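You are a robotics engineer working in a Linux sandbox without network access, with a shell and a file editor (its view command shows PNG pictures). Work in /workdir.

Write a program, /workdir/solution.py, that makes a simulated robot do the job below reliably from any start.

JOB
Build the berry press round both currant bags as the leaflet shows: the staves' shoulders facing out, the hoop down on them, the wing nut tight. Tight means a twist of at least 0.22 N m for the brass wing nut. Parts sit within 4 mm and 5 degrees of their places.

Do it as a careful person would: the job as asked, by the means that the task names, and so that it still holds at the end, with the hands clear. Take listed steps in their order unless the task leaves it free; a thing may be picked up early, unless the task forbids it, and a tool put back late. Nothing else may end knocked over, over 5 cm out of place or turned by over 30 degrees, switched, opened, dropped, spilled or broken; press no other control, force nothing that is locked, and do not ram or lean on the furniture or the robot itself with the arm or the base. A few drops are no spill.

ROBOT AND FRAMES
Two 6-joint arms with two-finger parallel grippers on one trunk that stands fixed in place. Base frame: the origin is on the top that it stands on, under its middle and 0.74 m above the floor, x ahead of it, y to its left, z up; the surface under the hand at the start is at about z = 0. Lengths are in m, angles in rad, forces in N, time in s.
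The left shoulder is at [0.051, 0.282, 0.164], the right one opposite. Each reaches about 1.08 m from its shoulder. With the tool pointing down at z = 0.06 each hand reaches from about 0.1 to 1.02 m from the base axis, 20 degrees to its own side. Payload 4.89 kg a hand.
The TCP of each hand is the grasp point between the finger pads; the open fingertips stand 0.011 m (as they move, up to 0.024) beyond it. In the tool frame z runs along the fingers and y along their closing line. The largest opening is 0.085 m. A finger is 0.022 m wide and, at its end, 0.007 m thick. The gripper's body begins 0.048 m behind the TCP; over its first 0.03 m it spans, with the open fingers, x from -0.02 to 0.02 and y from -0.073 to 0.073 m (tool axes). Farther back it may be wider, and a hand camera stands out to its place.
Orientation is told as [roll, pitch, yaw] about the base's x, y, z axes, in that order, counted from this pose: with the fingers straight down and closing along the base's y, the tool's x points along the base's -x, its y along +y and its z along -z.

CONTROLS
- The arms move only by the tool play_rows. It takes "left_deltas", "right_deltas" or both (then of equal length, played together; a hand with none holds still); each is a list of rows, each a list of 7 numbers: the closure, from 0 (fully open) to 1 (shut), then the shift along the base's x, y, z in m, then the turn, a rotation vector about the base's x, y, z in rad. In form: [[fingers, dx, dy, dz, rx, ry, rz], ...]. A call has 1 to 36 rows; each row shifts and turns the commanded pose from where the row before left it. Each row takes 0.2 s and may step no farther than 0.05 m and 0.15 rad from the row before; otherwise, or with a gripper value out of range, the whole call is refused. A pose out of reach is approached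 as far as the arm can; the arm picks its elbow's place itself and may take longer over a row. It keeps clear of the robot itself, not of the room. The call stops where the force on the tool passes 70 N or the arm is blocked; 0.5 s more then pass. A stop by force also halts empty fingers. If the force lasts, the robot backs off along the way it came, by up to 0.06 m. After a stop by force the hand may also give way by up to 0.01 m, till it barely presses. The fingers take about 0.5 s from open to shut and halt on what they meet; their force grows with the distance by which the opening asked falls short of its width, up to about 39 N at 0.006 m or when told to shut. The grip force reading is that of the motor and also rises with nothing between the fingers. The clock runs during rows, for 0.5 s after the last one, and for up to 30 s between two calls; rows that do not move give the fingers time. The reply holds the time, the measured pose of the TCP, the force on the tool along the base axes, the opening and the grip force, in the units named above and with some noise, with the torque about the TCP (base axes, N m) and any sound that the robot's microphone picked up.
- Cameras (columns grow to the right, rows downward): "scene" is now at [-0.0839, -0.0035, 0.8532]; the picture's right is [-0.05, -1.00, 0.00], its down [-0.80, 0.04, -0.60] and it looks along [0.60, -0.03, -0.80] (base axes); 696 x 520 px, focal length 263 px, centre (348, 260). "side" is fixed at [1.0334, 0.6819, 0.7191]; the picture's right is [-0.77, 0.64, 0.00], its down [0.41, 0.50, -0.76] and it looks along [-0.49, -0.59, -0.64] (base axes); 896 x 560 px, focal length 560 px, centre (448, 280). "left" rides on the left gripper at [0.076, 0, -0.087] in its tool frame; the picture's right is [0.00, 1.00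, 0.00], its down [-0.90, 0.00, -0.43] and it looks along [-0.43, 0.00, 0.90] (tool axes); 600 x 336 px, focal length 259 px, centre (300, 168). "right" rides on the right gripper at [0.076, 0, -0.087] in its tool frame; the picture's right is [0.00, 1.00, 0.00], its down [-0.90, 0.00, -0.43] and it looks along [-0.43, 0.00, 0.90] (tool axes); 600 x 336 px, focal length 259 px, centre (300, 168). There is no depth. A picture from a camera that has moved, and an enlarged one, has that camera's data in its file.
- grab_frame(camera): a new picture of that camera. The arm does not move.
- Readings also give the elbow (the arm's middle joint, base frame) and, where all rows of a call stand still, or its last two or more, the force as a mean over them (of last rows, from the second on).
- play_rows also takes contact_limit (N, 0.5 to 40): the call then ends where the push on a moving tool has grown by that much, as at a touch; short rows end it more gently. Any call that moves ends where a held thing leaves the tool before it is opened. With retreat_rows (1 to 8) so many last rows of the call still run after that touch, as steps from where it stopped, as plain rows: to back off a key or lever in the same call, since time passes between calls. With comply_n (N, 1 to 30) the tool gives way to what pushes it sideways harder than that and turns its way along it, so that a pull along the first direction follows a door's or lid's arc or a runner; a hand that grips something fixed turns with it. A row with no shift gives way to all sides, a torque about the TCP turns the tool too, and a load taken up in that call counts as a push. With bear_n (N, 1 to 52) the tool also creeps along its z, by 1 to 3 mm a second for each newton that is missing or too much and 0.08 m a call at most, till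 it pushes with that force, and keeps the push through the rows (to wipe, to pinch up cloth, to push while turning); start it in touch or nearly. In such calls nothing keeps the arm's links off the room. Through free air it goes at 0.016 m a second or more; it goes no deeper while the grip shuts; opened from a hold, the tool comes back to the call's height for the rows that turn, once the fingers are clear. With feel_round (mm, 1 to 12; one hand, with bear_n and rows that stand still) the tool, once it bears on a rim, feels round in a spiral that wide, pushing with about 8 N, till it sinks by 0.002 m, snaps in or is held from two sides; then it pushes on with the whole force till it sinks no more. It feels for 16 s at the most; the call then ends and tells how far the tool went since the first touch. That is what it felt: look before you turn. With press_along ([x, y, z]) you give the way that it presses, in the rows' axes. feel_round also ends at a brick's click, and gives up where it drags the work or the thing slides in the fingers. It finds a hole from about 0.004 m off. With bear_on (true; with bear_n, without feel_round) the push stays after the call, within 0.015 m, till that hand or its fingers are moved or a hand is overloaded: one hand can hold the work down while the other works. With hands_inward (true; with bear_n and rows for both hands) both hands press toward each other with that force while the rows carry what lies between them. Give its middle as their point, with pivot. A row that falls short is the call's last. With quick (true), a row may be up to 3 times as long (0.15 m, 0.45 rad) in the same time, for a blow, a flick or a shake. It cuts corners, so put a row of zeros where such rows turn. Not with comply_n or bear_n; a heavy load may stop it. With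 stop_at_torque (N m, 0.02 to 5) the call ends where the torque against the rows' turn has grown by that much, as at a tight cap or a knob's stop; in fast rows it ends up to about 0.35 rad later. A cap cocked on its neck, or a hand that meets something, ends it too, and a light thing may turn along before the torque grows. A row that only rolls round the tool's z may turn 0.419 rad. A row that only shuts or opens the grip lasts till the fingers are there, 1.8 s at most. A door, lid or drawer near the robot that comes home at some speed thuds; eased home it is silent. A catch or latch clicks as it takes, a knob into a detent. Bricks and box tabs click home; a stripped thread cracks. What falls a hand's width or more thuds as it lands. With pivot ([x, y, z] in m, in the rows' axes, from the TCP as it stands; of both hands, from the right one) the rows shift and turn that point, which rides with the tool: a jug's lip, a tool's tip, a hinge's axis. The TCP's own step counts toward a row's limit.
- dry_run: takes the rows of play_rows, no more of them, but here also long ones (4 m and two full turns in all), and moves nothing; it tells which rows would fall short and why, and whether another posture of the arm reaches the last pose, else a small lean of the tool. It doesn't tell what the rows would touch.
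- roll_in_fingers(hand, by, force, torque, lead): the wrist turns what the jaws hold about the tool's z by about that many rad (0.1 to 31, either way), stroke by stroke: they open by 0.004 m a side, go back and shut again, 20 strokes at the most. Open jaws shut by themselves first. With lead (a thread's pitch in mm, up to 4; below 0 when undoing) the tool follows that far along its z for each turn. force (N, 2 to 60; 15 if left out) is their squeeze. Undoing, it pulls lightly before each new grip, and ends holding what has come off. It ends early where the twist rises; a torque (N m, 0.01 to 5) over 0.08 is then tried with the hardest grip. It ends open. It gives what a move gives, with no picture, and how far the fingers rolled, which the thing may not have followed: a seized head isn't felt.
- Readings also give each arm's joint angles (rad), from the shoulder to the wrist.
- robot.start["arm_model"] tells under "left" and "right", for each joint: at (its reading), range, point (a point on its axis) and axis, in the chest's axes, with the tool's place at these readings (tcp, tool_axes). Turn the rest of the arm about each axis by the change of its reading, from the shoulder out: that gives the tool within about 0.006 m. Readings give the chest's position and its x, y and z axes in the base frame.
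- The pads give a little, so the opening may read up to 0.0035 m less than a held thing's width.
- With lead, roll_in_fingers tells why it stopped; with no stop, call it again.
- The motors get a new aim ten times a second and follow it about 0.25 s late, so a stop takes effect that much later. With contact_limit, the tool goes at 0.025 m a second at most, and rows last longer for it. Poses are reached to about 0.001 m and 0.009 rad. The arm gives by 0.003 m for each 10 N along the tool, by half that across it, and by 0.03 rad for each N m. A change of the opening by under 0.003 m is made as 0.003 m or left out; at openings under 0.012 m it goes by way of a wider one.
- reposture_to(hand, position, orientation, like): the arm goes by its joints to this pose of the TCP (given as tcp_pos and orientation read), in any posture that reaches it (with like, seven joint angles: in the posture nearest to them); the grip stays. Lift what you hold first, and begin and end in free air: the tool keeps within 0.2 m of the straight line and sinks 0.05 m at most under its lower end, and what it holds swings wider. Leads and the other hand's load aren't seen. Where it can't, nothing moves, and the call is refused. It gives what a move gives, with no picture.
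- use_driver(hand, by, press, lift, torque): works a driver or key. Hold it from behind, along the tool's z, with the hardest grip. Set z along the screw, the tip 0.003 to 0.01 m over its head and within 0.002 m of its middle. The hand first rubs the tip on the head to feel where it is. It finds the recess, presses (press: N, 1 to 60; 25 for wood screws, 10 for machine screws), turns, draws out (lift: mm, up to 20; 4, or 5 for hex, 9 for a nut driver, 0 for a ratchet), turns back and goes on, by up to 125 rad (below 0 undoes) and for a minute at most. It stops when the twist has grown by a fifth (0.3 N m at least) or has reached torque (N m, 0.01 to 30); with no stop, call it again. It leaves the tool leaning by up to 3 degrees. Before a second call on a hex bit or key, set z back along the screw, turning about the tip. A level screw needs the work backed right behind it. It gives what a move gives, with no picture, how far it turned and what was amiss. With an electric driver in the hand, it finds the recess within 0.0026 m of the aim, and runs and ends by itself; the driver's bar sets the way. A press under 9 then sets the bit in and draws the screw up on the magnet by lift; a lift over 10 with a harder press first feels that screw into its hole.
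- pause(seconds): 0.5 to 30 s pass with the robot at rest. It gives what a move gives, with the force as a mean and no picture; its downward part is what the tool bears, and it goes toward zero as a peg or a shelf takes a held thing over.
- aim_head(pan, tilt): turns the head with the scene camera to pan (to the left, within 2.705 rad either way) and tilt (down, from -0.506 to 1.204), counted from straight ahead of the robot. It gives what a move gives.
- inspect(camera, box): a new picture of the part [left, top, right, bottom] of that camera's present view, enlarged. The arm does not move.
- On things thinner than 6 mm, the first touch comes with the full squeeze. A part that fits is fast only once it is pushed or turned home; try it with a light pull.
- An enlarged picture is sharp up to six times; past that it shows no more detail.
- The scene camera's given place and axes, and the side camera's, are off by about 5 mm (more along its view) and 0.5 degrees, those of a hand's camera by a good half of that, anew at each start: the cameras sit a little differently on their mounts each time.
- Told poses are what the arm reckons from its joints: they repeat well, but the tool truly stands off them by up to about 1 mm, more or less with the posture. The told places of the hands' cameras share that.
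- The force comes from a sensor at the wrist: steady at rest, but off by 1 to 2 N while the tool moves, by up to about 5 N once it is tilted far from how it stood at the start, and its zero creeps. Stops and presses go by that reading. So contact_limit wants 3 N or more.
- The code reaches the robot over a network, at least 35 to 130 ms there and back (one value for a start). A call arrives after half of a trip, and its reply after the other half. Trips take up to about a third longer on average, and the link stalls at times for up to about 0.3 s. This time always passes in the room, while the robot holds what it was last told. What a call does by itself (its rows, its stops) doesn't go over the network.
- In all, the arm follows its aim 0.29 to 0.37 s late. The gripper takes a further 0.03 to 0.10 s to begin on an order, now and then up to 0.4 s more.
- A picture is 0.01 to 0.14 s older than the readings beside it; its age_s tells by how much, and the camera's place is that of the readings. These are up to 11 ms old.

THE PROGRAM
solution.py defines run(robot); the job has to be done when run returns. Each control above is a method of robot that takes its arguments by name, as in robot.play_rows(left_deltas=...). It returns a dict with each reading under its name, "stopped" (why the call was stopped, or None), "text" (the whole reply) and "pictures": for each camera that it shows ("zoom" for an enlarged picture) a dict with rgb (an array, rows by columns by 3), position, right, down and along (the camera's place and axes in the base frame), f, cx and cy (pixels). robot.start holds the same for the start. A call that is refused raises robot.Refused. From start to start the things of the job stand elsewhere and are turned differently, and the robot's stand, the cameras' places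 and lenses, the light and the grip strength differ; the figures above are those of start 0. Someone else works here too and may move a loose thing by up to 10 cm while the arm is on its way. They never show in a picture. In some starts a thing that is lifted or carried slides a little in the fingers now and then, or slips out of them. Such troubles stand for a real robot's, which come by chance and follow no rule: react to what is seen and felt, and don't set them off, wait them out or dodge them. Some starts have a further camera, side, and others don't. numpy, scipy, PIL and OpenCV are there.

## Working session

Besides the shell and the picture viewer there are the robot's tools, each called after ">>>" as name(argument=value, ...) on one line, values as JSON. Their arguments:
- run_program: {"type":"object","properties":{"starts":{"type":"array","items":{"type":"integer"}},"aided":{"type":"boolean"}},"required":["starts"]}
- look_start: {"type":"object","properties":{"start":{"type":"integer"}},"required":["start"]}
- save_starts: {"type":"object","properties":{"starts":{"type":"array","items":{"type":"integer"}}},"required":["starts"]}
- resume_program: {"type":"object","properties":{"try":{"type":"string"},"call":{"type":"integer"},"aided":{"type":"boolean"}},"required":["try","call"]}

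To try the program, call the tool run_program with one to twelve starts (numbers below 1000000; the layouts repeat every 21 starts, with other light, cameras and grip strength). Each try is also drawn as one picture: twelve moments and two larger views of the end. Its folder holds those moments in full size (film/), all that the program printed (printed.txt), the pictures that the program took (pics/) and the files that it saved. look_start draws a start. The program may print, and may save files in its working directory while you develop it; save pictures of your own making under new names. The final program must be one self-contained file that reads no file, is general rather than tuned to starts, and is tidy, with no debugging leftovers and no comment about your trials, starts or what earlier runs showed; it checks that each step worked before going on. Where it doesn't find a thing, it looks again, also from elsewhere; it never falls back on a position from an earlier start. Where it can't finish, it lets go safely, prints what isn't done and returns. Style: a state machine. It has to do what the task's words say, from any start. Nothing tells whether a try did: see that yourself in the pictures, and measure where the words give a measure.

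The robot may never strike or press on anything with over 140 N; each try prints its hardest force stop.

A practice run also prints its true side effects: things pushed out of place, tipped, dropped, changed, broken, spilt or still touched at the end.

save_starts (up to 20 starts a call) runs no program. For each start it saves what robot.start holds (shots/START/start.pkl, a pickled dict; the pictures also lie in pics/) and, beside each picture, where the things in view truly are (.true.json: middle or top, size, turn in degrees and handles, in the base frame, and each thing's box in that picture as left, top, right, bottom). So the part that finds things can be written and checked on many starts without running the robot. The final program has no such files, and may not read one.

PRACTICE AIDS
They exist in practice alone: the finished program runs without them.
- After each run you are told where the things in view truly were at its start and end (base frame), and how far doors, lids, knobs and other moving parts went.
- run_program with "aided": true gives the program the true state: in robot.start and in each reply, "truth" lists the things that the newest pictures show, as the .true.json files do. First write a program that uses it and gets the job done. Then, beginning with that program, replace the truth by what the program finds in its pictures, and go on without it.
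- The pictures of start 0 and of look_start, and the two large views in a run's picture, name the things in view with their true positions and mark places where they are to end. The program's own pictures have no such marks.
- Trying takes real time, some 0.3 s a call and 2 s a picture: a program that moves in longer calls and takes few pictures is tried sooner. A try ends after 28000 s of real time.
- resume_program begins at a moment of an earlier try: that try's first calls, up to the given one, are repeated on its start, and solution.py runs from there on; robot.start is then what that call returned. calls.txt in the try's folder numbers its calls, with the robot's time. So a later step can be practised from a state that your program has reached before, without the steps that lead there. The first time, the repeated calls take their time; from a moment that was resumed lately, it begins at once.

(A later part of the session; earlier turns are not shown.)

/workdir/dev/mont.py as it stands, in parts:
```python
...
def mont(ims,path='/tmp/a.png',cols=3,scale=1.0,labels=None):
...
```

```bash
cd /workdir; cat src/10_geometry.py; cat src/30_fit.py
```

```text
"""Builds the berry press round its two currant bags.

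The hand cameras find each part by its colour and fit a model of its edges to the pictures.
A planner picks grasps and paths that keep the hand clear of everything known. A state machine
takes the parts in the leaflet's order and looks at each one before it goes on.
"""
import itertools

import cv2
import numpy as np
from scipy import ndimage
from scipy.spatial import ConvexHull, cKDTree
from scipy.spatial.transform import Rotation

MM = 1e-3
DEG = np.pi / 180
UP = np.array([0.0, 0.0, 1.0])


# ---------------------------------------------------------------- poses

def turn(vector):
    return cv2.Rodrigues(np.asarray(vector, float))[0]


def turn_vector(matrix):
    return Rotation.from_matrix(matrix).as_rotvec()


def rot_x(angle):
    return turn([angle, 0, 0])


def rot_y(angle):
    return turn([0, angle, 0])


def rot_z(angle):
    return turn([0, 0, angle])


def pose(position=(0, 0, 0), axes=np.eye(3)):
    result = np.eye(4)
    result[:3, :3] = axes
    result[:3, 3] = position
    return result


def inverse(frame):
    return pose(-frame[:3, :3].T @ frame[:3, 3], frame[:3, :3].T)


def carry(frame, points):
    return np.asarray(points) @ frame[:3, :3].T + frame[:3, 3]


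def shifted(frame, shift):
    return pose(frame[:3, 3] + shift, frame[:3, :3])


def apart(first, second):
    """Distance and angle between two poses."""
    cosine = (np.trace(first[:3, :3].T @ second[:3, :3]) - 1) / 2
    return np.linalg.norm(first[:3, 3] - second[:3, 3]), np.arccos(np.clip(cosine, -1, 1))


def unit(vectors):
    return vectors / np.maximum(np.linalg.norm(vectors, axis=-1, keepdims=True), 1e-12)


def wrap(angle):
    return (angle + np.pi) % (2 * np.pi) - np.pi


def heading(vector):
    return np.arctan2(vector[1], vector[0])


def tilt_of(frame):
    return np.arccos(np.clip(frame[2, 2], -1, 1))


def levelling(direction, goal=UP):
    """The least turn that takes a direction to the goal."""
    axis = np.cross(direction, goal)
    angle = np.arctan2(np.linalg.norm(axis), direction @ goal)
    return turn(unit(axis) * angle) if np.linalg.norm(axis) > 1e-9 else rot_x(angle)


# ---------------------------------------------------------------- shapes (outlines in mm)

def circle(radius, corners=32, phase=0.0):
    angles = phase + np.arange(corners) * 2 * np.pi / corners
    return radius * np.column_stack([np.cos(angles), np.sin(angles)])


def rectangle(x0, x1, y0, y1):
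    return np.array([[x0, y0], [x1, y0], [x1, y1], [x0, y1]], float)


def half_round(radius, flat, corners):
    angles = np.linspace(np.arcsin(flat / radius), np.pi - np.arcsin(flat / radius), corners)
    return radius * np.column_stack([np.cos(angles), np.sin(angles)])


def layer(outline, z):
    return np.column_stack([outline, np.full(len(outline), z)])


def prism(outline, z0, z1):
    return np.vstack([layer(outline, z0), layer(outline, z1)])


def box(x0, x1, y0, y1, z0, z1):
    return prism(rectangle(x0, x1, y0, y1), z0, z1)


def slab(profile, y0, y1):
    """An outline in x and z, drawn out along y."""
    return prism(np.array(profile, float), y0, y1)[:, [0, 2, 1]]


def turned(points, angle):
    return points @ rot_z(angle).T


class Solid:
    """A convex body: its corners, its face planes and its edges with the two faces of each."""

    def __init__(self, corners):
        self.corners = np.asarray(corners, float)
        hull = ConvexHull(self.corners)
        same = np.abs(hull.equations[:, None] - hull.equations[None]).max(2) < 1e-6
        face = same.argmax(1)
        self.planes = hull.equations[np.unique(face)]
        self.triangles = self.corners[hull.simplices]
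        self.edges = [(*np.delete(hull.simplices[i], k), hull.equations[i, :3], hull.equations[j, :3])
                      for i, row in enumerate(hull.neighbors) for k, j in enumerate(row)
                      if i < j and face[i] != face[j]]
        self.middle = self.corners.mean(0)
        self.radius = np.linalg.norm(self.corners - self.middle, axis=1).max()

    def distance(self, points):
        return (points @ self.planes[:, :3].T + self.planes[:, 3]).max(-1)

    def hides(self, eye, points):
        """Which of the sight lines from the eye to the points pass through the body."""
        rays = points - eye
        reach = np.clip(rays @ (self.middle - eye) / (rays * rays).sum(1), 0, 1)
        hidden = np.linalg.norm(eye + reach[:, None] * rays - self.middle, axis=1) < self.radius
        if hidden.any():
            height = self.planes[:, :3] @ eye + self.planes[:, 3]
            rate = rays[hidden] @ self.planes[:, :3].T
            crossing = -height / np.where(np.abs(rate) < 1e-12, 1e-12, rate)
            enter = np.where(rate <= -1e-12, crossing, 0).max(1)
            leave = np.where(rate > -1e-12, crossing, 1).min(1)
            hidden[hidden] = np.maximum(enter, 0) < np.minimum(leave, 1)
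        return hidden

    def surface(self, spacing):
        points = []
        for a, b, c in self.triangles:
            a, b, c = min([(a, b, c), (b, c, a), (c, a, b)], key=lambda t: np.linalg.norm(t[1] - t[2]))
            rows = int(max(np.linalg.norm(b - a), np.linalg.norm(c - a)) / spacing) + 2
            for share in np.linspace(0, 1, rows):
                count = int(share * np.linalg.norm(c - b) / spacing) + 2
                points.append(np.linspace(a + share * (b - a), a + share * (c - a), count))
        return np.vstack(points)


def thinned(points, spacing):
    return points[np.sort(np.unique(np.round(points / spacing).astype(int), axis=0, return_index=True)[1])]


class Shape:
    """A rigid thing made of convex bodies, with points along the edges that a camera can see.

    `bodies` show their edges, `plain` bodies only take up room, and `rims` are further closed
    edges on faces that look up.
    """

    def __init__(self, bodies, rims=(), plain=(), spacing=2.5, skin=3.0):
        self.solids = [Solid(np.asarray(body) * MM) for body in (*bodies, *plain)]
        self.vertices = np.vstack([*bodies, *rims]) * MM
        self.corners = np.vstack([solid.corners for solid in self.solids])
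        edges, first = [], 0
        for solid in self.solids[:len(bodies)]:
            edges += [(first + a, first + b, one, other) for a, b, one, other in solid.edges]
            first += len(solid.corners)
        for rim in rims:
            edges += [(first + k, first + (k + 1) % len(rim), UP, UP) for k in range(len(rim))]
            first += len(rim)
        self._sample(edges, spacing * MM)
        self.middle = (self.corners.min(0) + self.corners.max(0)) / 2
        self.radius = np.linalg.norm(self.corners - self.middle, axis=1).max()
        surface = np.vstack([solid.surface(0.7 * skin * MM) for solid in self.solids])
        self.skin = thinned(np.vstack([self.corners, surface]), skin * MM)

    def _sample(self, edges, spacing):
        rows = []
        for a, b, one, other in edges:
            count = max(1, round(np.linalg.norm(self.vertices[b] - self.vertices[a]) / spacing))
            rows += [(a, b, (k + 0.5) / count, *one, *other) for k in range(count)]
        rows = np.array(rows)
        ends, share, one, other = rows[:, :2].astype(int), rows[:, 2:3], rows[:, 3:6], rows[:, 6:9]
        start, end = self.vertices[ends[:, 0]], self.vertices[ends[:, 1]]
        points = start + share * (end - start)
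        bend = (one * other).sum(1, keepdims=True)
        along_one, along_other = unit(bend * one - other), unit(bend * other - one)
        covered_one = self.distance(points + 0.1 * MM * one + 0.2 * MM * along_one) < 0
        covered_other = self.distance(points + 0.1 * MM * other + 0.2 * MM * along_other) < 0
        inner = self.distance(points + 0.2 * MM * (one + other)) < 0
        keep = ~(covered_one | covered_other) | (inner & (covered_one != covered_other))
        lift = np.where(covered_one[:, None], other - one, np.where(covered_other[:, None], one - other, one + other))
        self.ends, self.share = ends[keep], share[keep]
        self.points, self.tangents = points[keep], unit(end - start)[keep]
        self.one, self.other, self.lift = one[keep], other[keep], unit(lift)[keep]
        self.rounded = ((bend[:, 0] > np.cos(24 * DEG)) & (bend[:, 0] < 1 - 1e-9))[keep]

    def distance(self, points):
        return np.min([solid.distance(points) for solid in self.solids], axis=0)

    def hides(self, eye, points):
        hidden = np.zeros(len(points), bool)
        for solid in self.solids:
            hidden |= solid.hides(eye, points)
        return hidden

    def seen_from(self, eye):
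        """The indices of the edge points that show from the eye (in the shape's own frame)."""
        sight = unit(eye - self.points)
        one, other = (self.one * sight).sum(1), (self.other * sight).sum(1)
        shows = np.where(self.rounded, one * other < 0, np.maximum(one, other) > 0.03)
        shows &= np.abs((self.tangents * sight).sum(1)) < 0.985
        index = np.flatnonzero(shows)
        return index[~self.hides(eye, self.points[index] + 0.3 * MM * self.lift[index])]


# ---------------------------------------------------------------- pictures and edge fits

CONTRAST = np.vstack([np.full(3, 1 / 3), np.sqrt(2) * (np.eye(3) - 1 / 3)]).astype(np.float32)


class View:
    """A picture with its camera's place. `hand` lists the (shape, pose) of the fingers in it."""

    def __init__(self, picture, mount=np.eye(4), hand=()):
        self.rgb = np.ascontiguousarray(picture["rgb"])
        axes = np.column_stack([picture["right"], picture["down"], picture["along"]])
        self.told = pose(picture["position"], Rotation.from_matrix(axes).as_matrix())
        self.camera = self.told @ mount
        self.f = picture["f"]
        self.centre = np.array([picture["cx"], picture["cy"]]) - 0.5
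        self.size = np.array(self.rgb.shape[1::-1])
        self.hand = list(hand)
        self._blurred, self._responses = {}, {}

    @property
    def eye(self):
        return self.camera[:3, 3]

    def local(self, points):
        return (points - self.eye) @ self.camera[:3, :3]

    def project(self, points):
        local = self.local(points)
        return self.centre + self.f * local[..., :2] / np.maximum(local[..., 2:], 1e-3)

    def rays(self, pixels):
        flat = (np.asarray(pixels, float) - self.centre) / self.f
        return np.concatenate([flat, np.ones_like(flat[..., :1])], -1) @ self.camera[:3, :3].T

    def on_level(self, pixels, z):
        rays = self.rays(pixels)
        return self.eye + rays * ((z - self.eye[2]) / np.minimum(rays[..., 2:], -1e-6))

    def holds(self, pixels, border=0):
        return ((pixels >= border) & (pixels <= self.size - 1 - border)).all(-1)

    def tones(self, step):
        """The picture on a scale that gives dark and bright edges like weight."""
        if step not in self._blurred:
            image = np.log(self.rgb.astype(np.float32) + 40)
            self._blurred[step] = cv2.GaussianBlur(image, (0, 0), 0.7 * step)
        return self._blurred[step]

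    def responses(self, spread):
        """For eight edge directions: how well an edge near each pixel runs that way (0 to 255)."""
        if spread not in self._responses:
            step = 1 if spread < 4 else 2
            slopes = [cv2.Sobel(self.tones(step), cv2.CV_32F, *order, scale=step / 8) for order in ((1, 0), (0, 1))]
            across, down = (cv2.transform(slope, CONTRAST) for slope in slopes)
            xx, xy, yy = (np.einsum("ijk,ijk->ij", a, b) for a, b in ((across, across), (across, down), (down, down)))
            along = [np.sqrt(np.abs(xx * c * c + xy * (2 * c * s) + yy * s * s)) for c, s in circle(1, 16)[:8].tolist()]
            disc = cv2.getStructuringElement(cv2.MORPH_ELLIPSE, (2 * spread + 1,) * 2)
            clear = [np.maximum(along[k] - 1.5 * along[k - 4], 0) for k in range(8)]
            self._responses[spread] = np.stack([cv2.dilate((255 * c / (c + 0.02)).astype(np.uint8), disc) for c in clear])
        return self._responses[spread]

    def unhidden(self, points, others=()):
        free = np.ones(len(points), bool)
        rays = unit(points - self.eye)
        for shape, frame in (*self.hand, *others):
            middle = carry(frame, shape.middle) - self.eye
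            near = np.flatnonzero(free & (middle @ middle - (rays @ middle) ** 2 < shape.radius ** 2))
            if len(near):
                back = inverse(frame)
                free[near] = ~shape.hides(carry(back, self.eye), carry(back, points[near] - 1.5 * MM * rays[near]))
        return free


def sample(image, pixels):
    pixels = pixels.astype(np.float32)
    return cv2.remap(image, pixels[..., 0], pixels[..., 1], cv2.INTER_LINEAR, borderMode=cv2.BORDER_REPLICATE)


class Edges:
    """The edge points of a posed shape in one view, each matched to a step in the picture."""

    FULL = 0.035

    def __init__(self, view, shape, frame, others=()):
        index = shape.seen_from(carry(inverse(frame), view.eye))
        points = carry(frame, shape.points[index])
        keep = view.holds(view.project(points), 3)
        keep[keep] = view.unhidden(points[keep], others)
        self.view, self.index, self.own = view, index[keep], shape.points[index[keep]]
        self.tangents = shape.tangents[self.index]

    def _project(self, frame):
        points = carry(frame, self.own)
        pixels = self.view.project(points)
        along = self.view.project(points + MM * self.tangents @ frame[:3, :3].T) - pixels
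        self.scale = self.view.local(points)[:, 2] / self.view.f
        self.share = np.clip(np.linalg.norm(along, axis=1) * self.scale / MM, 0, 1)
        self.normal = unit(along)[:, ::-1] * [1, -1]
        return points, pixels, unit(along)

    def sweep(self, frame, shifts, slack, most=120):
        """The summed edge response for each of many shifts of the pose, and the most it could be."""
        points = self._project(frame)[0]
        every = len(points) // most + 1
        maps = self.view.responses(int(np.clip(round(slack / np.median(self.scale)), 0, 6)))
        way = np.round(heading(self.normal[::every].T) * 8 / np.pi).astype(int) % 8
        pixels = np.clip(self.view.project(points[::every] + shifts[:, None]) + 0.5, 0, self.view.size - 1).astype(int)
        share = self.share[::every] * every
        return maps[way, pixels[..., 1], pixels[..., 0]] @ share / 255, share.sum()

    def match(self, frame, reach):
        """Looks for each point's step within `reach` (m) across its edge."""
        view, (_, pixels, along) = self.view, self._project(frame)
        span = max(reach / np.median(self.scale), 1.5)
        step = 1 if span < 12 else 2 if span < 24 else 3
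        offsets = step * np.arange(-int(span / step) - 3, int(span / step) + 4)
        line = pixels[:, None] + offsets[:, None] * self.normal[:, None]
        profile = sum(sample(view.tones(step), line + k * step * along[:, None]) for k in (-1.5, 0, 1.5)) / 3
        slope = np.linalg.norm((profile[:, 2:] - profile[:, :-2]) @ CONTRAST.T, axis=2) / 2
        before, peak, after = slope[:, :-2], slope[:, 1:-1], slope[:, 2:]
        worth = (peak >= before) * (peak > after) * peak / (peak + self.FULL)
        worth *= np.exp(-0.7 * (offsets[2:-2] / span) ** 2)
        best = np.arange(len(pixels)), worth.argmax(1)
        between = (before[best] - after[best]) / np.minimum(2 * (before[best] - 2 * peak[best] + after[best]), -1e-9)
        self.found = pixels + (offsets[2:-2][best[1]] + step * np.clip(between, -0.5, 0.5))[:, None] * self.normal
        self.strength = np.clip(peak[best] / self.FULL, 0, 1) * (worth[best] > 0)

    def misses(self, frame):
        """How far each point lies from its step (m), and how that changes as the point moves."""
        view, points = self.view, carry(frame, self.own)
        local = view.local(points)
        miss = ((view.project(points) - self.found) * self.normal).sum(1) * self.scale
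        inward = -(self.normal * local[:, :2]).sum(1) / local[:, 2]
        return points, miss, np.column_stack([self.normal, inward]) @ view.camera[:3, :3].T

    def weights(self, miss, reach):
        limit = np.maximum(reach, 1.5 * self.scale)
        return self.share * self.strength ** 2 * np.clip(1 - (miss / limit) ** 2, 0, 1) ** 2

    def agreement(self, frame):
        miss = self.misses(frame)[1]
        return self.strength * np.exp(-0.5 * (miss / np.maximum(0.5 * MM, 0.8 * self.scale)) ** 2)


def nudged(frame, middle, step):
    """The pose after a small shift and a small turn about `middle`."""
    change = turn(step[3:])
    return pose(middle + step[:3] + change @ (frame[:3, 3] - middle), change @ frame[:3, :3])


def visible_edges(views, shape, frame, others):
    edges = [Edges(view, shape, frame, others) for view in views]
    return [each for each in edges if len(each.own) > 5]


def edge_score(views, shape, frame, others=()):
    """The share of the shape's visible edges that the pictures bear out."""
    edges = visible_edges(views, shape, frame, others)
    for each in edges:
        each.match(frame, 1.2 * MM)
    return sum(each.share @ each.agreement(frame) for each in edges) / (sum(each.share.sum() for each in edges) + 10)


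def square_grid(reach, step, axes=np.eye(3)):
    ticks = step * np.arange(-round(reach / step), round(reach / step) + 1)
    return np.array(list(itertools.product(ticks, ticks))) @ axes[:, :2].T


def slide(views, shape, frame, shifts, slack, others=()):
    """Tries the pose at each shift. Gives the best one's score and pose."""
    total, most = np.zeros(len(shifts)), 10.0
    for edges in visible_edges(views, shape, frame, others):
        response, share = edges.sweep(frame, shifts, slack)
        total, most = total + response, most + share
    return total.max() / most, shifted(frame, shifts[total.argmax()])


LOOSE = np.array([20 * MM] * 3 + [20 * DEG] * 3)
FLAT = np.array([20 * MM, 20 * MM, 0.05 * MM, 0.05 * DEG, 0.05 * DEG, 20 * DEG])


def fit(views, shape, frame, others=(), reaches=(4, 2.5, 1.5, 1, 1), give=LOOSE, axes=np.eye(3)):
    """Draws the pose onto the pictures' edges. `give` tells how far it may stray, along `axes`."""
    start, start_middle = frame, carry(frame, shape.middle)
    prior = np.kron(np.eye(2), axes.T) / np.asarray(give)[:, None]
    looked_from, edges = None, []
    for reach in np.array(reaches) * MM:
        if looked_from is None or apart(frame, looked_from)[0] > 2 * MM or apart(frame, looked_from)[1] > 2 * DEG:
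            looked_from, edges = frame, visible_edges(views, shape, frame, others)
        if not edges:
            break
        for each in edges:
            each.match(frame, reach)
        for _ in range(2):
            middle = carry(frame, shape.middle)
            strayed = np.concatenate([middle - start_middle, turn_vector(frame[:3, :3] @ start[:3, :3].T)])
            normal, right = prior.T @ prior, -prior.T @ prior @ strayed
            for each in edges:
                points, miss, rate = each.misses(frame)
                rows = np.hstack([rate, np.cross(points - middle, rate)])
                weight = each.weights(miss, 1.3 * reach) / np.maximum(reach, each.scale) ** 2
                normal += rows.T @ (rows * weight[:, None])
                right -= rows.T @ (miss * weight)
            frame = nudged(frame, middle, np.linalg.solve(normal, right))
    return frame


def calibrate(views, shape, frame, others=()):
    """Fits the pose of a shape that stands level together with the error of the camera's mount."""
    prior = 1 / np.concatenate([FLAT, [3 * MM] * 3, [0.4 * DEG] * 3]) ** 2
    mount = np.eye(4)
    for view in views:
        view.camera = view.told
    for coarse, reach in ((18, 2), (6, 1.5), (0, 1.5), (0, 1), (0, 1)):
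        edges = visible_edges(views, shape, frame, others)
        for each in edges:
            shifts = square_grid(coarse * MM, MM, each.view.camera[:3, :3])
            each.match(slide([each.view], shape, frame, shifts, 0.7 * MM, others)[1] if coarse else frame, reach * MM)
        for _ in range(3):
            normal, right = np.diag(prior), np.zeros(12)
            right[6:] = -prior[6:] * np.concatenate([mount[:3, 3], turn_vector(mount[:3, :3])])
            for each in edges:
                points, miss, rate = each.misses(frame)
                own_rate = rate @ each.view.camera[:3, :3]
                rows = np.hstack([rate, np.cross(points - frame[:3, 3], rate),
                                  -own_rate, -np.cross(each.view.local(points), own_rate)])
                weight = each.weights(miss, 1.5 * (reach + coarse) * MM) / (2 * MM) ** 2
                normal += rows.T @ (rows * weight[:, None])
                right -= rows.T @ (miss * weight)
            step = np.linalg.solve(normal, right)
            frame = nudged(frame, frame[:3, 3], step[:6] * [1, 1, 0, 0, 0, 1])
            mount = mount @ pose(step[6:9], turn(step[9:]))
            for view in views:
                view.camera = view.told @ mount
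    return frame, mount
```

```bash
cd /workdir; cat dev/lib.py dev/basemake.py dev/x0.py dev/mont.py dev/grid.py
```

```text
import glob, pickle, sys, json, time
sys.path.insert(0,'/workdir/dev')
for _f in sorted(glob.glob('/workdir/src/*.py')):
    exec(compile(open(_f).read(),_f,'exec'))
from mont import mont
from grid import rect
np.set_printoptions(precision=4,suppress=True,linewidth=160)
def overlay(view,items,k=2,others=(),crop=None):
    im=cv2.resize(view.rgb,None,fx=k,fy=k,interpolation=cv2.INTER_CUBIC); allp=[]
    for shape,frame in items:
        e=Edges(view,shape,frame,[o for o in list(others)+list(items) if o[1] is not frame])
        if len(e.own)==0: continue
        p=(view.project(carry(frame,e.own))+0.5)*k-0.5; allp.append(p)
        for u,v in p: cv2.circle(im,(int(round(u*16)),int(round(v*16))),14,(0,255,0),-1,cv2.LINE_AA,4)
    if crop and allp:
        c=(np.vstack(allp).min(0)+np.vstack(allp).max(0))/2
        im=cv2.getRectSubPix(im,crop,(float(c[0]),float(c[1])))
    return im
def pdict(v):
    return dict(rgb=v.rgb,position=v.eye,right=v.camera[:3,0],down=v.camera[:3,1],along=v.camera[:3,2],f=v.f,cx=v.centre[0]+.5,cy=v.centre[1]+.5)
def fit_dims(make,par,free,groups,reaches=(2,1.5,1,0.7,0.7),mount=None,give=LOOSE):
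    """groups: list of [views, frame]; refines free params, frames (and mount)"""
    from scipy.optimize import least_squares
    for reach in reaches:
        sh=Shape(**make(par)); E=[]
        for g in groups:
            es=visible_edges(g[0],sh,g[1],())
            for e in es: e.match(g[1],reach*MM); e.w=np.sqrt(e.weights(e.misses(g[1])[1],reach*1.5*MM))
            E.append(es)
        def unpack(x):
            p=dict(par); p.update({k:par[k]+x[i] for i,k in enumerate(free)}); n=len(free)
            fr=[nudged(g[1],g[1][:3,3],x[n+6*i:n+6*i+6]*[MM,MM,MM,.01,.01,.01]) for i,g in enumerate(groups)]
            m=None if mount is None else mount@pose(x[-6:-3]*MM,turn(x[-3:]*.01))
            return p,fr,m
        def res(x):
            p,fr,m=unpack(x); d=make(p); V=np.vstack([*d['bodies'],*d.get('rims',())])*MM; out=[]
            P=V[sh.ends[:,0]]+sh.share*(V[sh.ends[:,1]]-V[sh.ends[:,0]])
            for es,f in zip(E,fr):
                for e in es:
                    if m is not None: e.view.camera=e.view.told@m
                    e.own=P[e.index]; out.append(e.misses(f)[1]*e.w/MM)
            n=len(free)
            out.append(x[:n]*0.1); out.append((x[n:n+6*len(groups)].reshape(-1,6)*[MM,MM,MM,.01,.01,.01]/give).ravel())
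            return np.concatenate(out)
        x=least_squares(res,np.zeros(len(free)+6*len(groups)+(0 if mount is None else 6)),loss='soft_l1',f_scale=0.3,diff_step=None,max_nfev=8).x
        r=res(x); par,fr,mount=unpack(x)
        for g,f in zip(groups,fr): g[1]=f
    print('rms',np.sqrt((r**2).mean()).round(3),{k:round(float(v),2) for k,v in par.items()})
    return par,mount
def make(p):
    dec=lambda a: circle(a/np.cos(18*DEG),10,18*DEG)
    rims=[layer(circle(p['ro'],64),p['zr']),layer(circle(p['ri'],64),p['zr']),layer(dec(p['do']),p['zt']),layer(dec(p['di']),p['zt'])]
    rims+=[turned(layer(rectangle(p['s0'],p['s1'],-p['sw'],p['sw']),p['zt']),k*36*DEG) for k in range(10)]
    sp=np.vstack([prism(circle(p['rs'],16),40,p['zs']-2),layer(circle(p['rs2'],16),p['zs'])])
    return dict(bodies=[sp],rims=rims)
par0={'ro': 108, 'ri': 104, 'zr': 40, 'do': 80.4, 'di': 53.9, 'zt': 46, 's0': 57.7, 's1': 76.2, 'sw': 15.2, 'rs': 7, 'rs2': 5, 'zs': 197.0}
import numpy as np, os, sys, time
from scipy.spatial.transform import Rotation as Rot
R0=np.diag([-1.,1,-1])
def ori(rpy): return Rot.from_euler('xyz',rpy).as_matrix()@R0
def Rz(a): return Rot.from_rotvec([0,0,a]).as_matrix()
def Ry(a): return Rot.from_rotvec([0,a,0]).as_matrix()
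def Rx(a): return Rot.from_rotvec([a,0,0]).as_matrix()
CP=np.array([0.076,0,-0.087]); CA=np.array([-0.431,0,0.9023])
class A:
    def __init__(s,robot):
        s.r=robot; s.last=robot.start; s.g={'left':0,'right':0}
    def pose(s,h): return np.array(s.last[h+'_tcp_pos']),ori(s.last[h+'_orientation'])
    def play(s,h,rows,**k):
        for i in range(0,len(rows),36):
            s.last=s.r.play_rows(**{h+'_deltas':rows[i:i+36]},**k)
            if s.last['stopped']: print('STOP',s.last['stopped']); break
        return s.last
    def go(s,h,p,R,g=None,step=0.045,**k):
        if g is not None: s.g[h]=g
        p0,Ra=s.pose(h); d=np.array(p)-p0; w=Rot.from_matrix(R@Ra.T).as_rotvec()
        n=int(max(1,np.ceil(np.linalg.norm(d)/step),np.ceil(np.linalg.norm(w)/0.14)))
        s.play(h,[[s.g[h],*(d/n),*(w/n)]]*n+[[s.g[h],0,0,0,0,0,0]],**k)
        p1,R1=s.pose(h)
        print(h,'go',np.round(p,4),'err mm',np.round((p1-p)*1e3,1),'rot',np.round(Rot.from_matrix(R1@R.T).as_rotvec(),4),'F',s.last[h+'_force'],'q',s.last[h+'_joint angles'])
    def view(s,h,t,dist,yaw,lean):
        """camera looks at t; lean = angle of the view from straight down"""
        R=Rz(yaw)@Ry(np.radians(25.5)-lean)@R0
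        s.go(h,np.array(t)-R@CA*dist-R@CP,R)
    def shot(s,h,z=1):
        if z==1: return s.r.grab_frame(camera=h)['pictures'][h]
        return s.r.inspect(camera=h,box=[300-300/z,168-168/z,300+300/z,168+168/z])['pictures']['zoom']
from PIL import Image, ImageDraw
import numpy as np
def mont(ims,path='/tmp/a.png',cols=3,scale=1.0,labels=None):
    ims=[Image.fromarray(np.ascontiguousarray(i)) if isinstance(i,np.ndarray) else i for i in ims]
    w=int(max(i.size[0] for i in ims)*scale); h=int(max(i.size[1] for i in ims)*scale)
    rows=-(-len(ims)//cols)
    W=Image.new('RGB',(w*min(cols,len(ims)),h*rows))
    for k,i in enumerate(ims):
        i=i.resize((int(i.size[0]*scale),int(i.size[1]*scale)),Image.LANCZOS)
        if labels: ImageDraw.Draw(i).text((3,3),str(labels[k]),fill='yellow')
        W.paste(i,((k%cols)*w,(k//cols)*h))
    W.save(path)
import numpy as np, cv2
def proj(p,X):
    d=X-p['position']; z=d@p['along']
    return np.stack([p['cx']+p['f']*(d@p['right'])/z-0.5,p['cy']+p['f']*(d@p['down'])/z-0.5],-1)
def rect(p,o,u,v,ur,vr,ppm=4,grid=10,gamma=1.0):
    """orthophoto of the plane o + a u + b v (a,b in mm); b upward"""
    a=np.arange(ur[0],ur[1],1/ppm); b=np.arange(vr[1],vr[0],-1/ppm)
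    A,B=np.meshgrid(a,b)
    X=np.array(o)+(A[...,None]*np.array(u)+B[...,None]*np.array(v))*1e-3
    uv=proj(p,X).astype(np.float32)
    im=cv2.remap(p['rgb'],uv[...,0],uv[...,1],cv2.INTER_CUBIC)
    im=(255*(im/255.)**gamma).astype(np.uint8)
    ov=im.copy()
    for x in range(int(np.ceil(ur[0]/grid))*grid,int(ur[1]),grid):
        c=int(round((x-ur[0])*ppm)); cv2.line(ov,(c,0),(c,im.shape[0]),(0,255,0) if x else (255,0,0),1)
    for y in range(int(np.ceil(vr[0]/grid))*grid,int(vr[1]),grid):
        r=int(round((vr[1]-y)*ppm)); cv2.line(ov,(0,r),(im.shape[1],r),(0,255,0) if y else (255,0,0),1)
    im=cv2.addWeighted(im,0.7,ov,0.3,0)
    for x in range(int(np.ceil(ur[0]/grid/2))*grid*2,int(ur[1]),grid*2):
        cv2.putText(im,str(x),(int((x-ur[0])*ppm)+1,10),0,0.35,(255,255,0),1)
    for y in range(int(np.ceil(vr[0]/grid/2))*grid*2,int(vr[1]),grid*2):
        cv2.putText(im,str(y),(1,int((vr[1]-y)*ppm)-1),0,0.35,(255,255,0),1)
    return im
```

View /workdir/start0/pics/000_side.png

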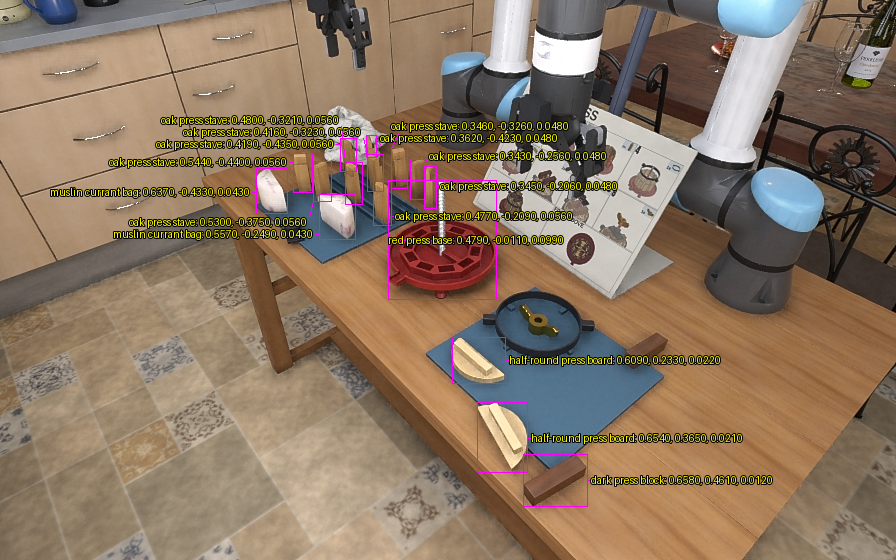

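View /workdir/start0/pics/000_scene.png

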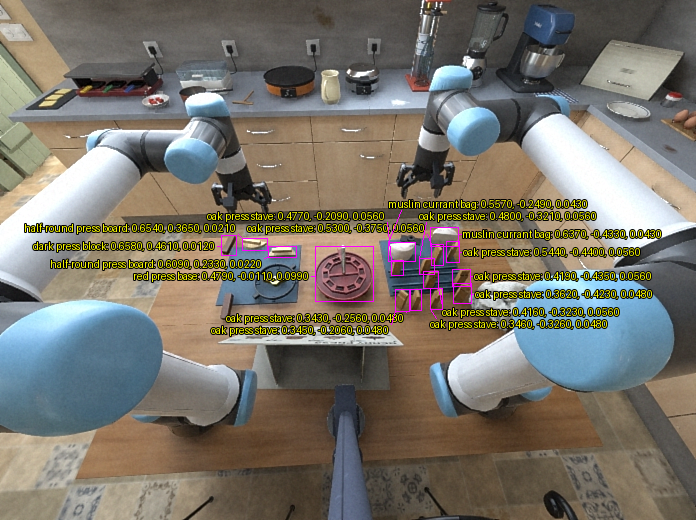

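```bash
cd /workdir; cat > /tmp/t.py <<'E'
exec(open('/workdir/dev/lib.py').read())
for n in ('S4','S5','S6'):
    S=pickle.load(open(f'/workdir/dev/{n}.pkl','rb')); print(n,[(k,len(v) if isinstance(v,list) else 1) for k,v in S.items()])
S=pickle.load(open('/workdir/dev/S4.pkl','rb'))
mont([S[k]['rgb'] for k in ('above','s4','s8','fin')],cols=2,scale=1.3)
E
python /tmp/t.py; cat shots/0/pics/000_scene.true.json | head -c 1500
```

```text
S4 [('above', 1), ('s4', 1), ('s8', 1), ('fin', 1), ('base0', 1), ('base1', 1), ('base2', 1), ('basez', 1), ('base3', 1), ('base4', 1), ('base5', 1), ('base6', 1), ('base7', 1), ('hoop0', 1), ('nut0', 1), ('hoop1', 1), ('nut1', 1), ('hoop2', 1), ('nut2', 1), ('hoop3', 1), ('nut3', 1), ('board0', 1), ('board1', 1), ('board2', 1), ('board3', 1), ('block0', 1), ('block2', 1), ('bag0', 1), ('bag1', 1), ('bag2', 1), ('bag3', 1), ('plate0', 1), ('plate1', 1), ('plate2', 1), ('plate3', 1), ('stave0', 1), ('stave1', 1), ('stave2', 1), ('stave3', 1)]
S5 [('side', 1), ('arm', 1), ('front85', 1), ('g0', 1), ('own0', 1), ('g0.3', 1), ('own0.3', 1), ('g0.5', 1), ('own0.5', 1), ('g0.75', 1), ('own0.75', 1), ('g0.85', 1), ('own0.85', 1), ('g1', 1), ('own1', 1), ('side2', 1), ('back', 1), ('leaf0', 1), ('leaf1', 1), ('leaf2', 1), ('basel', 1)]
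S6 [('base0', 1), ('sock0', 1), ('base1', 1), ('base2', 1), ('base3', 1), ('sock3', 1), ('base4', 1), ('base5', 1), ('base6', 1), ('flat0', 1), ('flat1', 1), ('flat2', 1), ('flat3', 1), ('flat4', 1), ('edge0', 1), ('edge2', 1), ('edge3', 1), ('edge4', 1), ('up0', 1), ('up1', 1), ('up2', 1), ('up3', 1), ('up4', 1), ('bag0', 1), ('bag1', 1), ('bag2', 1), ('bag3', 1), ('bag4', 1), ('plate0', 1), ('plate1', 1), ('plate2', 1), ('plate3', 1), ('plate4', 1)]
{"time_s": 0.0, "things": [{"name": "red press base", "centre": [0.479, -0.011, 0.099], "size": [0.216, 0.236, 0.197], "yaw": 94.0, "tilt": 0, "foot_top_z": [0.0, 0.197], "box": [315, 246, 373, 301]}, {"name": "oak press stave", "centre": [0.419, -0.435, 0.056], "size": [0.018, 0.03, 0.096], "yaw": -178.0, "tilt": 0, "foot_top_z": [0.008, 0.104], "box": [452, 269, 470, 286]}, {"name": "oak press stave", "centre": [0.362, -0.423, 0.048], "size": [0.018, 0.03, 0.096], "yaw": 153.0, "tilt": 0, "foot_top_z": [0.0, 0.096], "box": [453, 283, 471, 303]}, {"name": "oak press stave", "centre": [0.416, -0.323, 0.056], "size": [0.018, 0.03, 0.096], "yaw": -178.0, "tilt": 0, "foot_top_z": [0.008, 0.104], "box": [423, 271, 438, 288]}, {"name": "oak press stave", "centre": [0.343, -0.256, 0.048], "size": [0.018, 0.03, 0.096], "yaw": -91.0, "tilt": 0, "foot_top_z": [0.0, 0.096], "box": [410, 289, 421, 310]}, {"name": "oak press stave", "centre": [0.346, -0.326, 0.048], "size": [0.018, 0.03, 0.096], "yaw": 76.0, "tilt": 0, "foot_top_z": [0.0, 0.096], "box": [430, 288, 442, 309]}, {"name": "oak press stave", "centre": [0.544, -0.44, 0.056], "size": [0.018, 0.03, 0.096], "yaw": 60.0, "tilt": 0, "foot_top_z": [0.008, 0.104], "box": [446, 241, 459, 262]}, {"name": "oak press stave", "centre": [0.53, -0.375, 0.056], "size": [0.018, 0.03, 0.096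], "yaw": -77.0, "tilt": 0, "foot_top_z": [0.008, 0.104], "box": [431, 244, 443, 265]}, {"name": "oak press stave", "centre": [0.48, -0.321, 0.056], "size":
```

View /tmp/a.png

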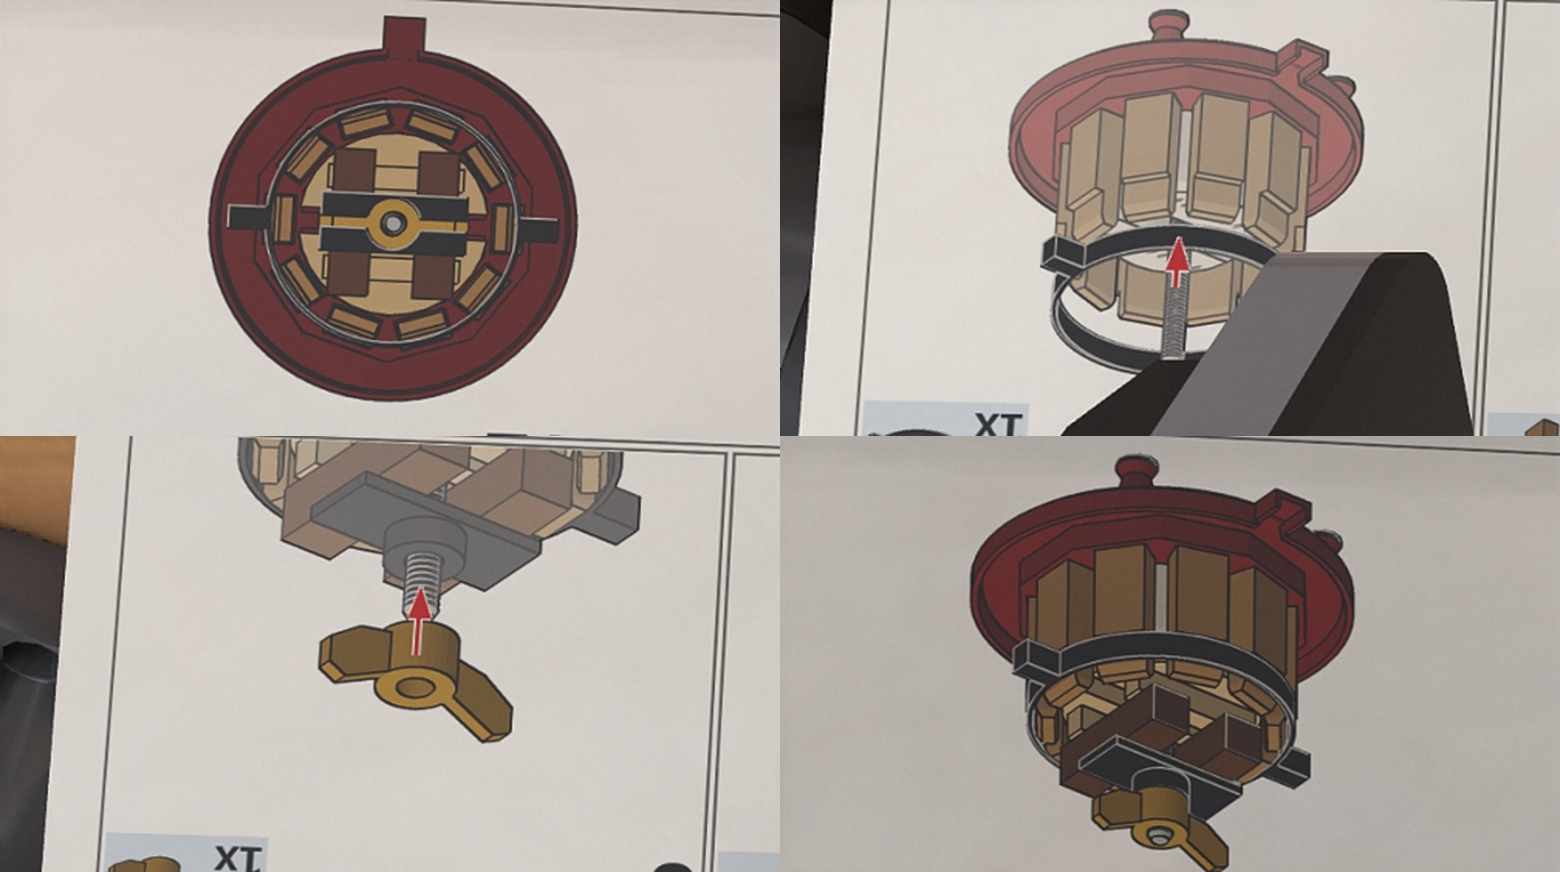

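```bash
cd /workdir; cat > /tmp/t.py <<'E'
exec(open('/workdir/dev/lib.py').read())
S=pickle.load(open('/workdir/dev/S4.pkl','rb'))
p=S['above']; print(p['position'],p['along'],p['f'])
im=p['rgb'][60:290,160:450]
im=cv2.resize(im,None,fx=5,fy=5,interpolation=cv2.INTER_CUBIC)
im=(255*(im/255.)**0.7).astype(np.uint8)
for x in range(0,im.shape[1],100): cv2.putText(im,str(x),(x,12),0,0.4,(0,0,255),1); cv2.line(im,(x,14),(x,24),(0,0,255))
cv2.imwrite('/tmp/a.png',im[...,::-1])
g=p['rgb'].astype(float)
for v in (122,126,215,220): print(v,[(u,int(g[v,u,0])) for u in range(250,360)])
E
python /tmp/t.py
```

```text
[0.5379 0.041  0.3792] [-0.8205 -0.0033 -0.5716] 1852.3
122 [(250, 69), (251, 78), (252, 120), (253, 162), (254, 183), (255, 172), (256, 116), (257, 67), (258, 68), (259, 85), (260, 90), (261, 90), (262, 90), (263, 91), (264, 91), (265, 90), (266, 90), (267, 89), (268, 89), (269, 88), (270, 89), (271, 89), (272, 88), (273, 89), (274, 90), (275, 90), (276, 89), (277, 89), (278, 89), (279, 89), (280, 89), (281, 90), (282, 91), (283, 89), (284, 89), (285, 90), (286, 88), (287, 76), (288, 63), (289, 115), (290, 168), (291, 180), (292, 174), (293, 172), (294, 174), (295, 173), (296, 174), (297, 172), (298, 171), (299, 172), (300, 172), (301, 173), (302, 170), (303, 171), (304, 172), (305, 173), (306, 172), (307, 171), (308, 172), (309, 172), (310, 172), (311, 173), (312, 172), (313, 172), (314, 172), (315, 173), (316, 174), (317, 174), (318, 172), (319, 172), (320, 175), (321, 132), (322, 76), (323, 65), (324, 89), (325, 88), (326, 90), (327, 89), (328, 89), (329, 91), (330, 91), (331, 91), (332, 91), (333, 90), (334, 90), (335, 89), (336, 89), (337, 88), (338, 89), (339, 90), (340, 88), (341, 87), (342, 88), (343, 89), (344, 89), (345, 87), (346, 89), (347, 90), (348, 90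), (349, 91), (350, 89), (351, 88), (352, 74), (353, 62), (354, 62), (355, 73), (356, 81), (357, 71), (358, 59), (359, 53)]
126 [(250, 179), (251, 166), (252, 108), (253, 64), (254, 65), (255, 72), (256, 59), (257, 59), (258, 75), (259, 87), (260, 91), (261, 90), (262, 88), (263, 89), (264, 91), (265, 90), (266, 91), (267, 90), (268, 90), (269, 92), (270, 93), (271, 93), (272, 90), (273, 92), (274, 92), (275, 91), (276, 90), (277, 90), (278, 91), (279, 90), (280, 90), (281, 87), (282, 87), (283, 88), (284, 90), (285, 91), (286, 86), (287, 70), (288, 65), (289, 109), (290, 150), (291, 162), (292, 161), (293, 164), (294, 165), (295, 165), (296, 168), (297, 168), (298, 170), (299, 171), (300, 173), (301, 173), (302, 175), (303, 176), (304, 176), (305, 177), (306, 179), (307, 178), (308, 178), (309, 179), (310, 180), (311, 181), (312, 181), (313, 178), (314, 178), (315, 179), (316, 180), (317, 179), (318, 179), (319, 181), (320, 181), (321, 126), (322, 71), (323, 65), (324, 87), (325, 87), (326, 89), (327, 90), (328, 90), (329, 90), (330, 91), (331, 90), (332, 90), (333, 89), (334, 89), (335, 90), (336, 89), (337, 89), (338, 89), (339, 89), (340, 88), (341, 90), (342, 89), (343, 89), (344, 88), (345, 89), (346, 87), (347, 89), (348, 91), (349, 91), (350, 89), (351, 85), (352, 65), (353, 75), (354, 122), (355, 148), (356, 106), (357, 65), (358, 53), (359, 57)]
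215 [(250, 111), (251, 73), (252, 66), (253, 80), (254, 89), (255, 88), (256, 89), (257, 89), (258, 89), (259, 90), (260, 91), (261, 91), (262, 91), (263, 92), (264, 91), (265, 90), (266, 90), (267, 89), (268, 88), (269, 90), (270, 89), (271, 91), (272, 89), (273, 90), (274, 90), (275, 91), (276, 90), (277, 91), (278, 91), (279, 92), (280, 90), (281, 88), (282, 70), (283, 60), (284, 73), (285, 91), (286, 94), (287, 95), (288, 96), (289, 99), (290, 103), (291, 106), (292, 111), (293, 114), (294, 116), (295, 116), (296, 121), (297, 122), (298, 123), (299, 125), (300, 129), (301, 131), (302, 135), (303, 137), (304, 140), (305, 140), (306, 143), (307, 145), (308, 147), (309, 151), (310, 154), (311, 155), (312, 157), (313, 161), (314, 167), (315, 168), (316, 129), (317, 71), (318, 65), (319, 89), (320, 91), (321, 91), (322, 91), (323, 89), (324, 89), (325, 90), (326, 89), (327, 89), (328, 88), (329, 88), (330, 89), (331, 90), (332, 90), (333, 88), (334, 88), (335, 89), (336, 90), (337, 89), (338, 90), (339, 89), (340, 89), (341, 88), (342, 89), (343, 89), (344, 90), (345, 90), (346, 88), (347, 76), (348, 62), (349, 94), (350, 172), (351, 150), (352, 82), (353, 91), (354, 158), (355, 175), (356, 175), (357, 166), (358, 125), (359, 82)]
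220 [(250, 94), (251, 69), (252, 66), (253, 83), (254, 88), (255, 90), (256, 91), (257, 90), (258, 90), (259, 90), (260, 91), (261, 90), (262, 90), (263, 91), (264, 90), (265, 91), (266, 92), (267, 91), (268, 91), (269, 89), (270, 90), (271, 91), (272, 92), (273, 91), (274, 89), (275, 88), (276, 89), (277, 89), (278, 90), (279, 90), (280, 90), (281, 84), (282, 65), (283, 84), (284, 138), (285, 173), (286, 175), (287, 173), (288, 172), (289, 172), (290, 173), (291, 173), (292, 172), (293, 172), (294, 174), (295, 173), (296, 172), (297, 172), (298, 172), (299, 170), (300, 171), (301, 172), (302, 173), (303, 172), (304, 171), (305, 171), (306, 172), (307, 172), (308, 171), (309, 170), (310, 170), (311, 172), (312, 171), (313, 170), (314, 177), (315, 168), (316, 118), (317, 65), (318, 71), (319, 88), (320, 90), (321, 89), (322, 88), (323, 88), (324, 88), (325, 89), (326, 88), (327, 88), (328, 88), (329, 89), (330, 91), (331, 89), (332, 89), (333, 89), (334, 91), (335, 89), (336, 89), (337, 88), (338, 88), (339, 90), (340, 89), (341, 87), (342, 88), (343, 89), (344, 89), (345, 88), (346, 85), (347, 67), (348, 63), (349, 109), (350, 161), (351, 170), (352, 177), (353, 160), (354, 109), (355, 67), (356, 70), (357, 71), (358, 64), (359, 66)]
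```

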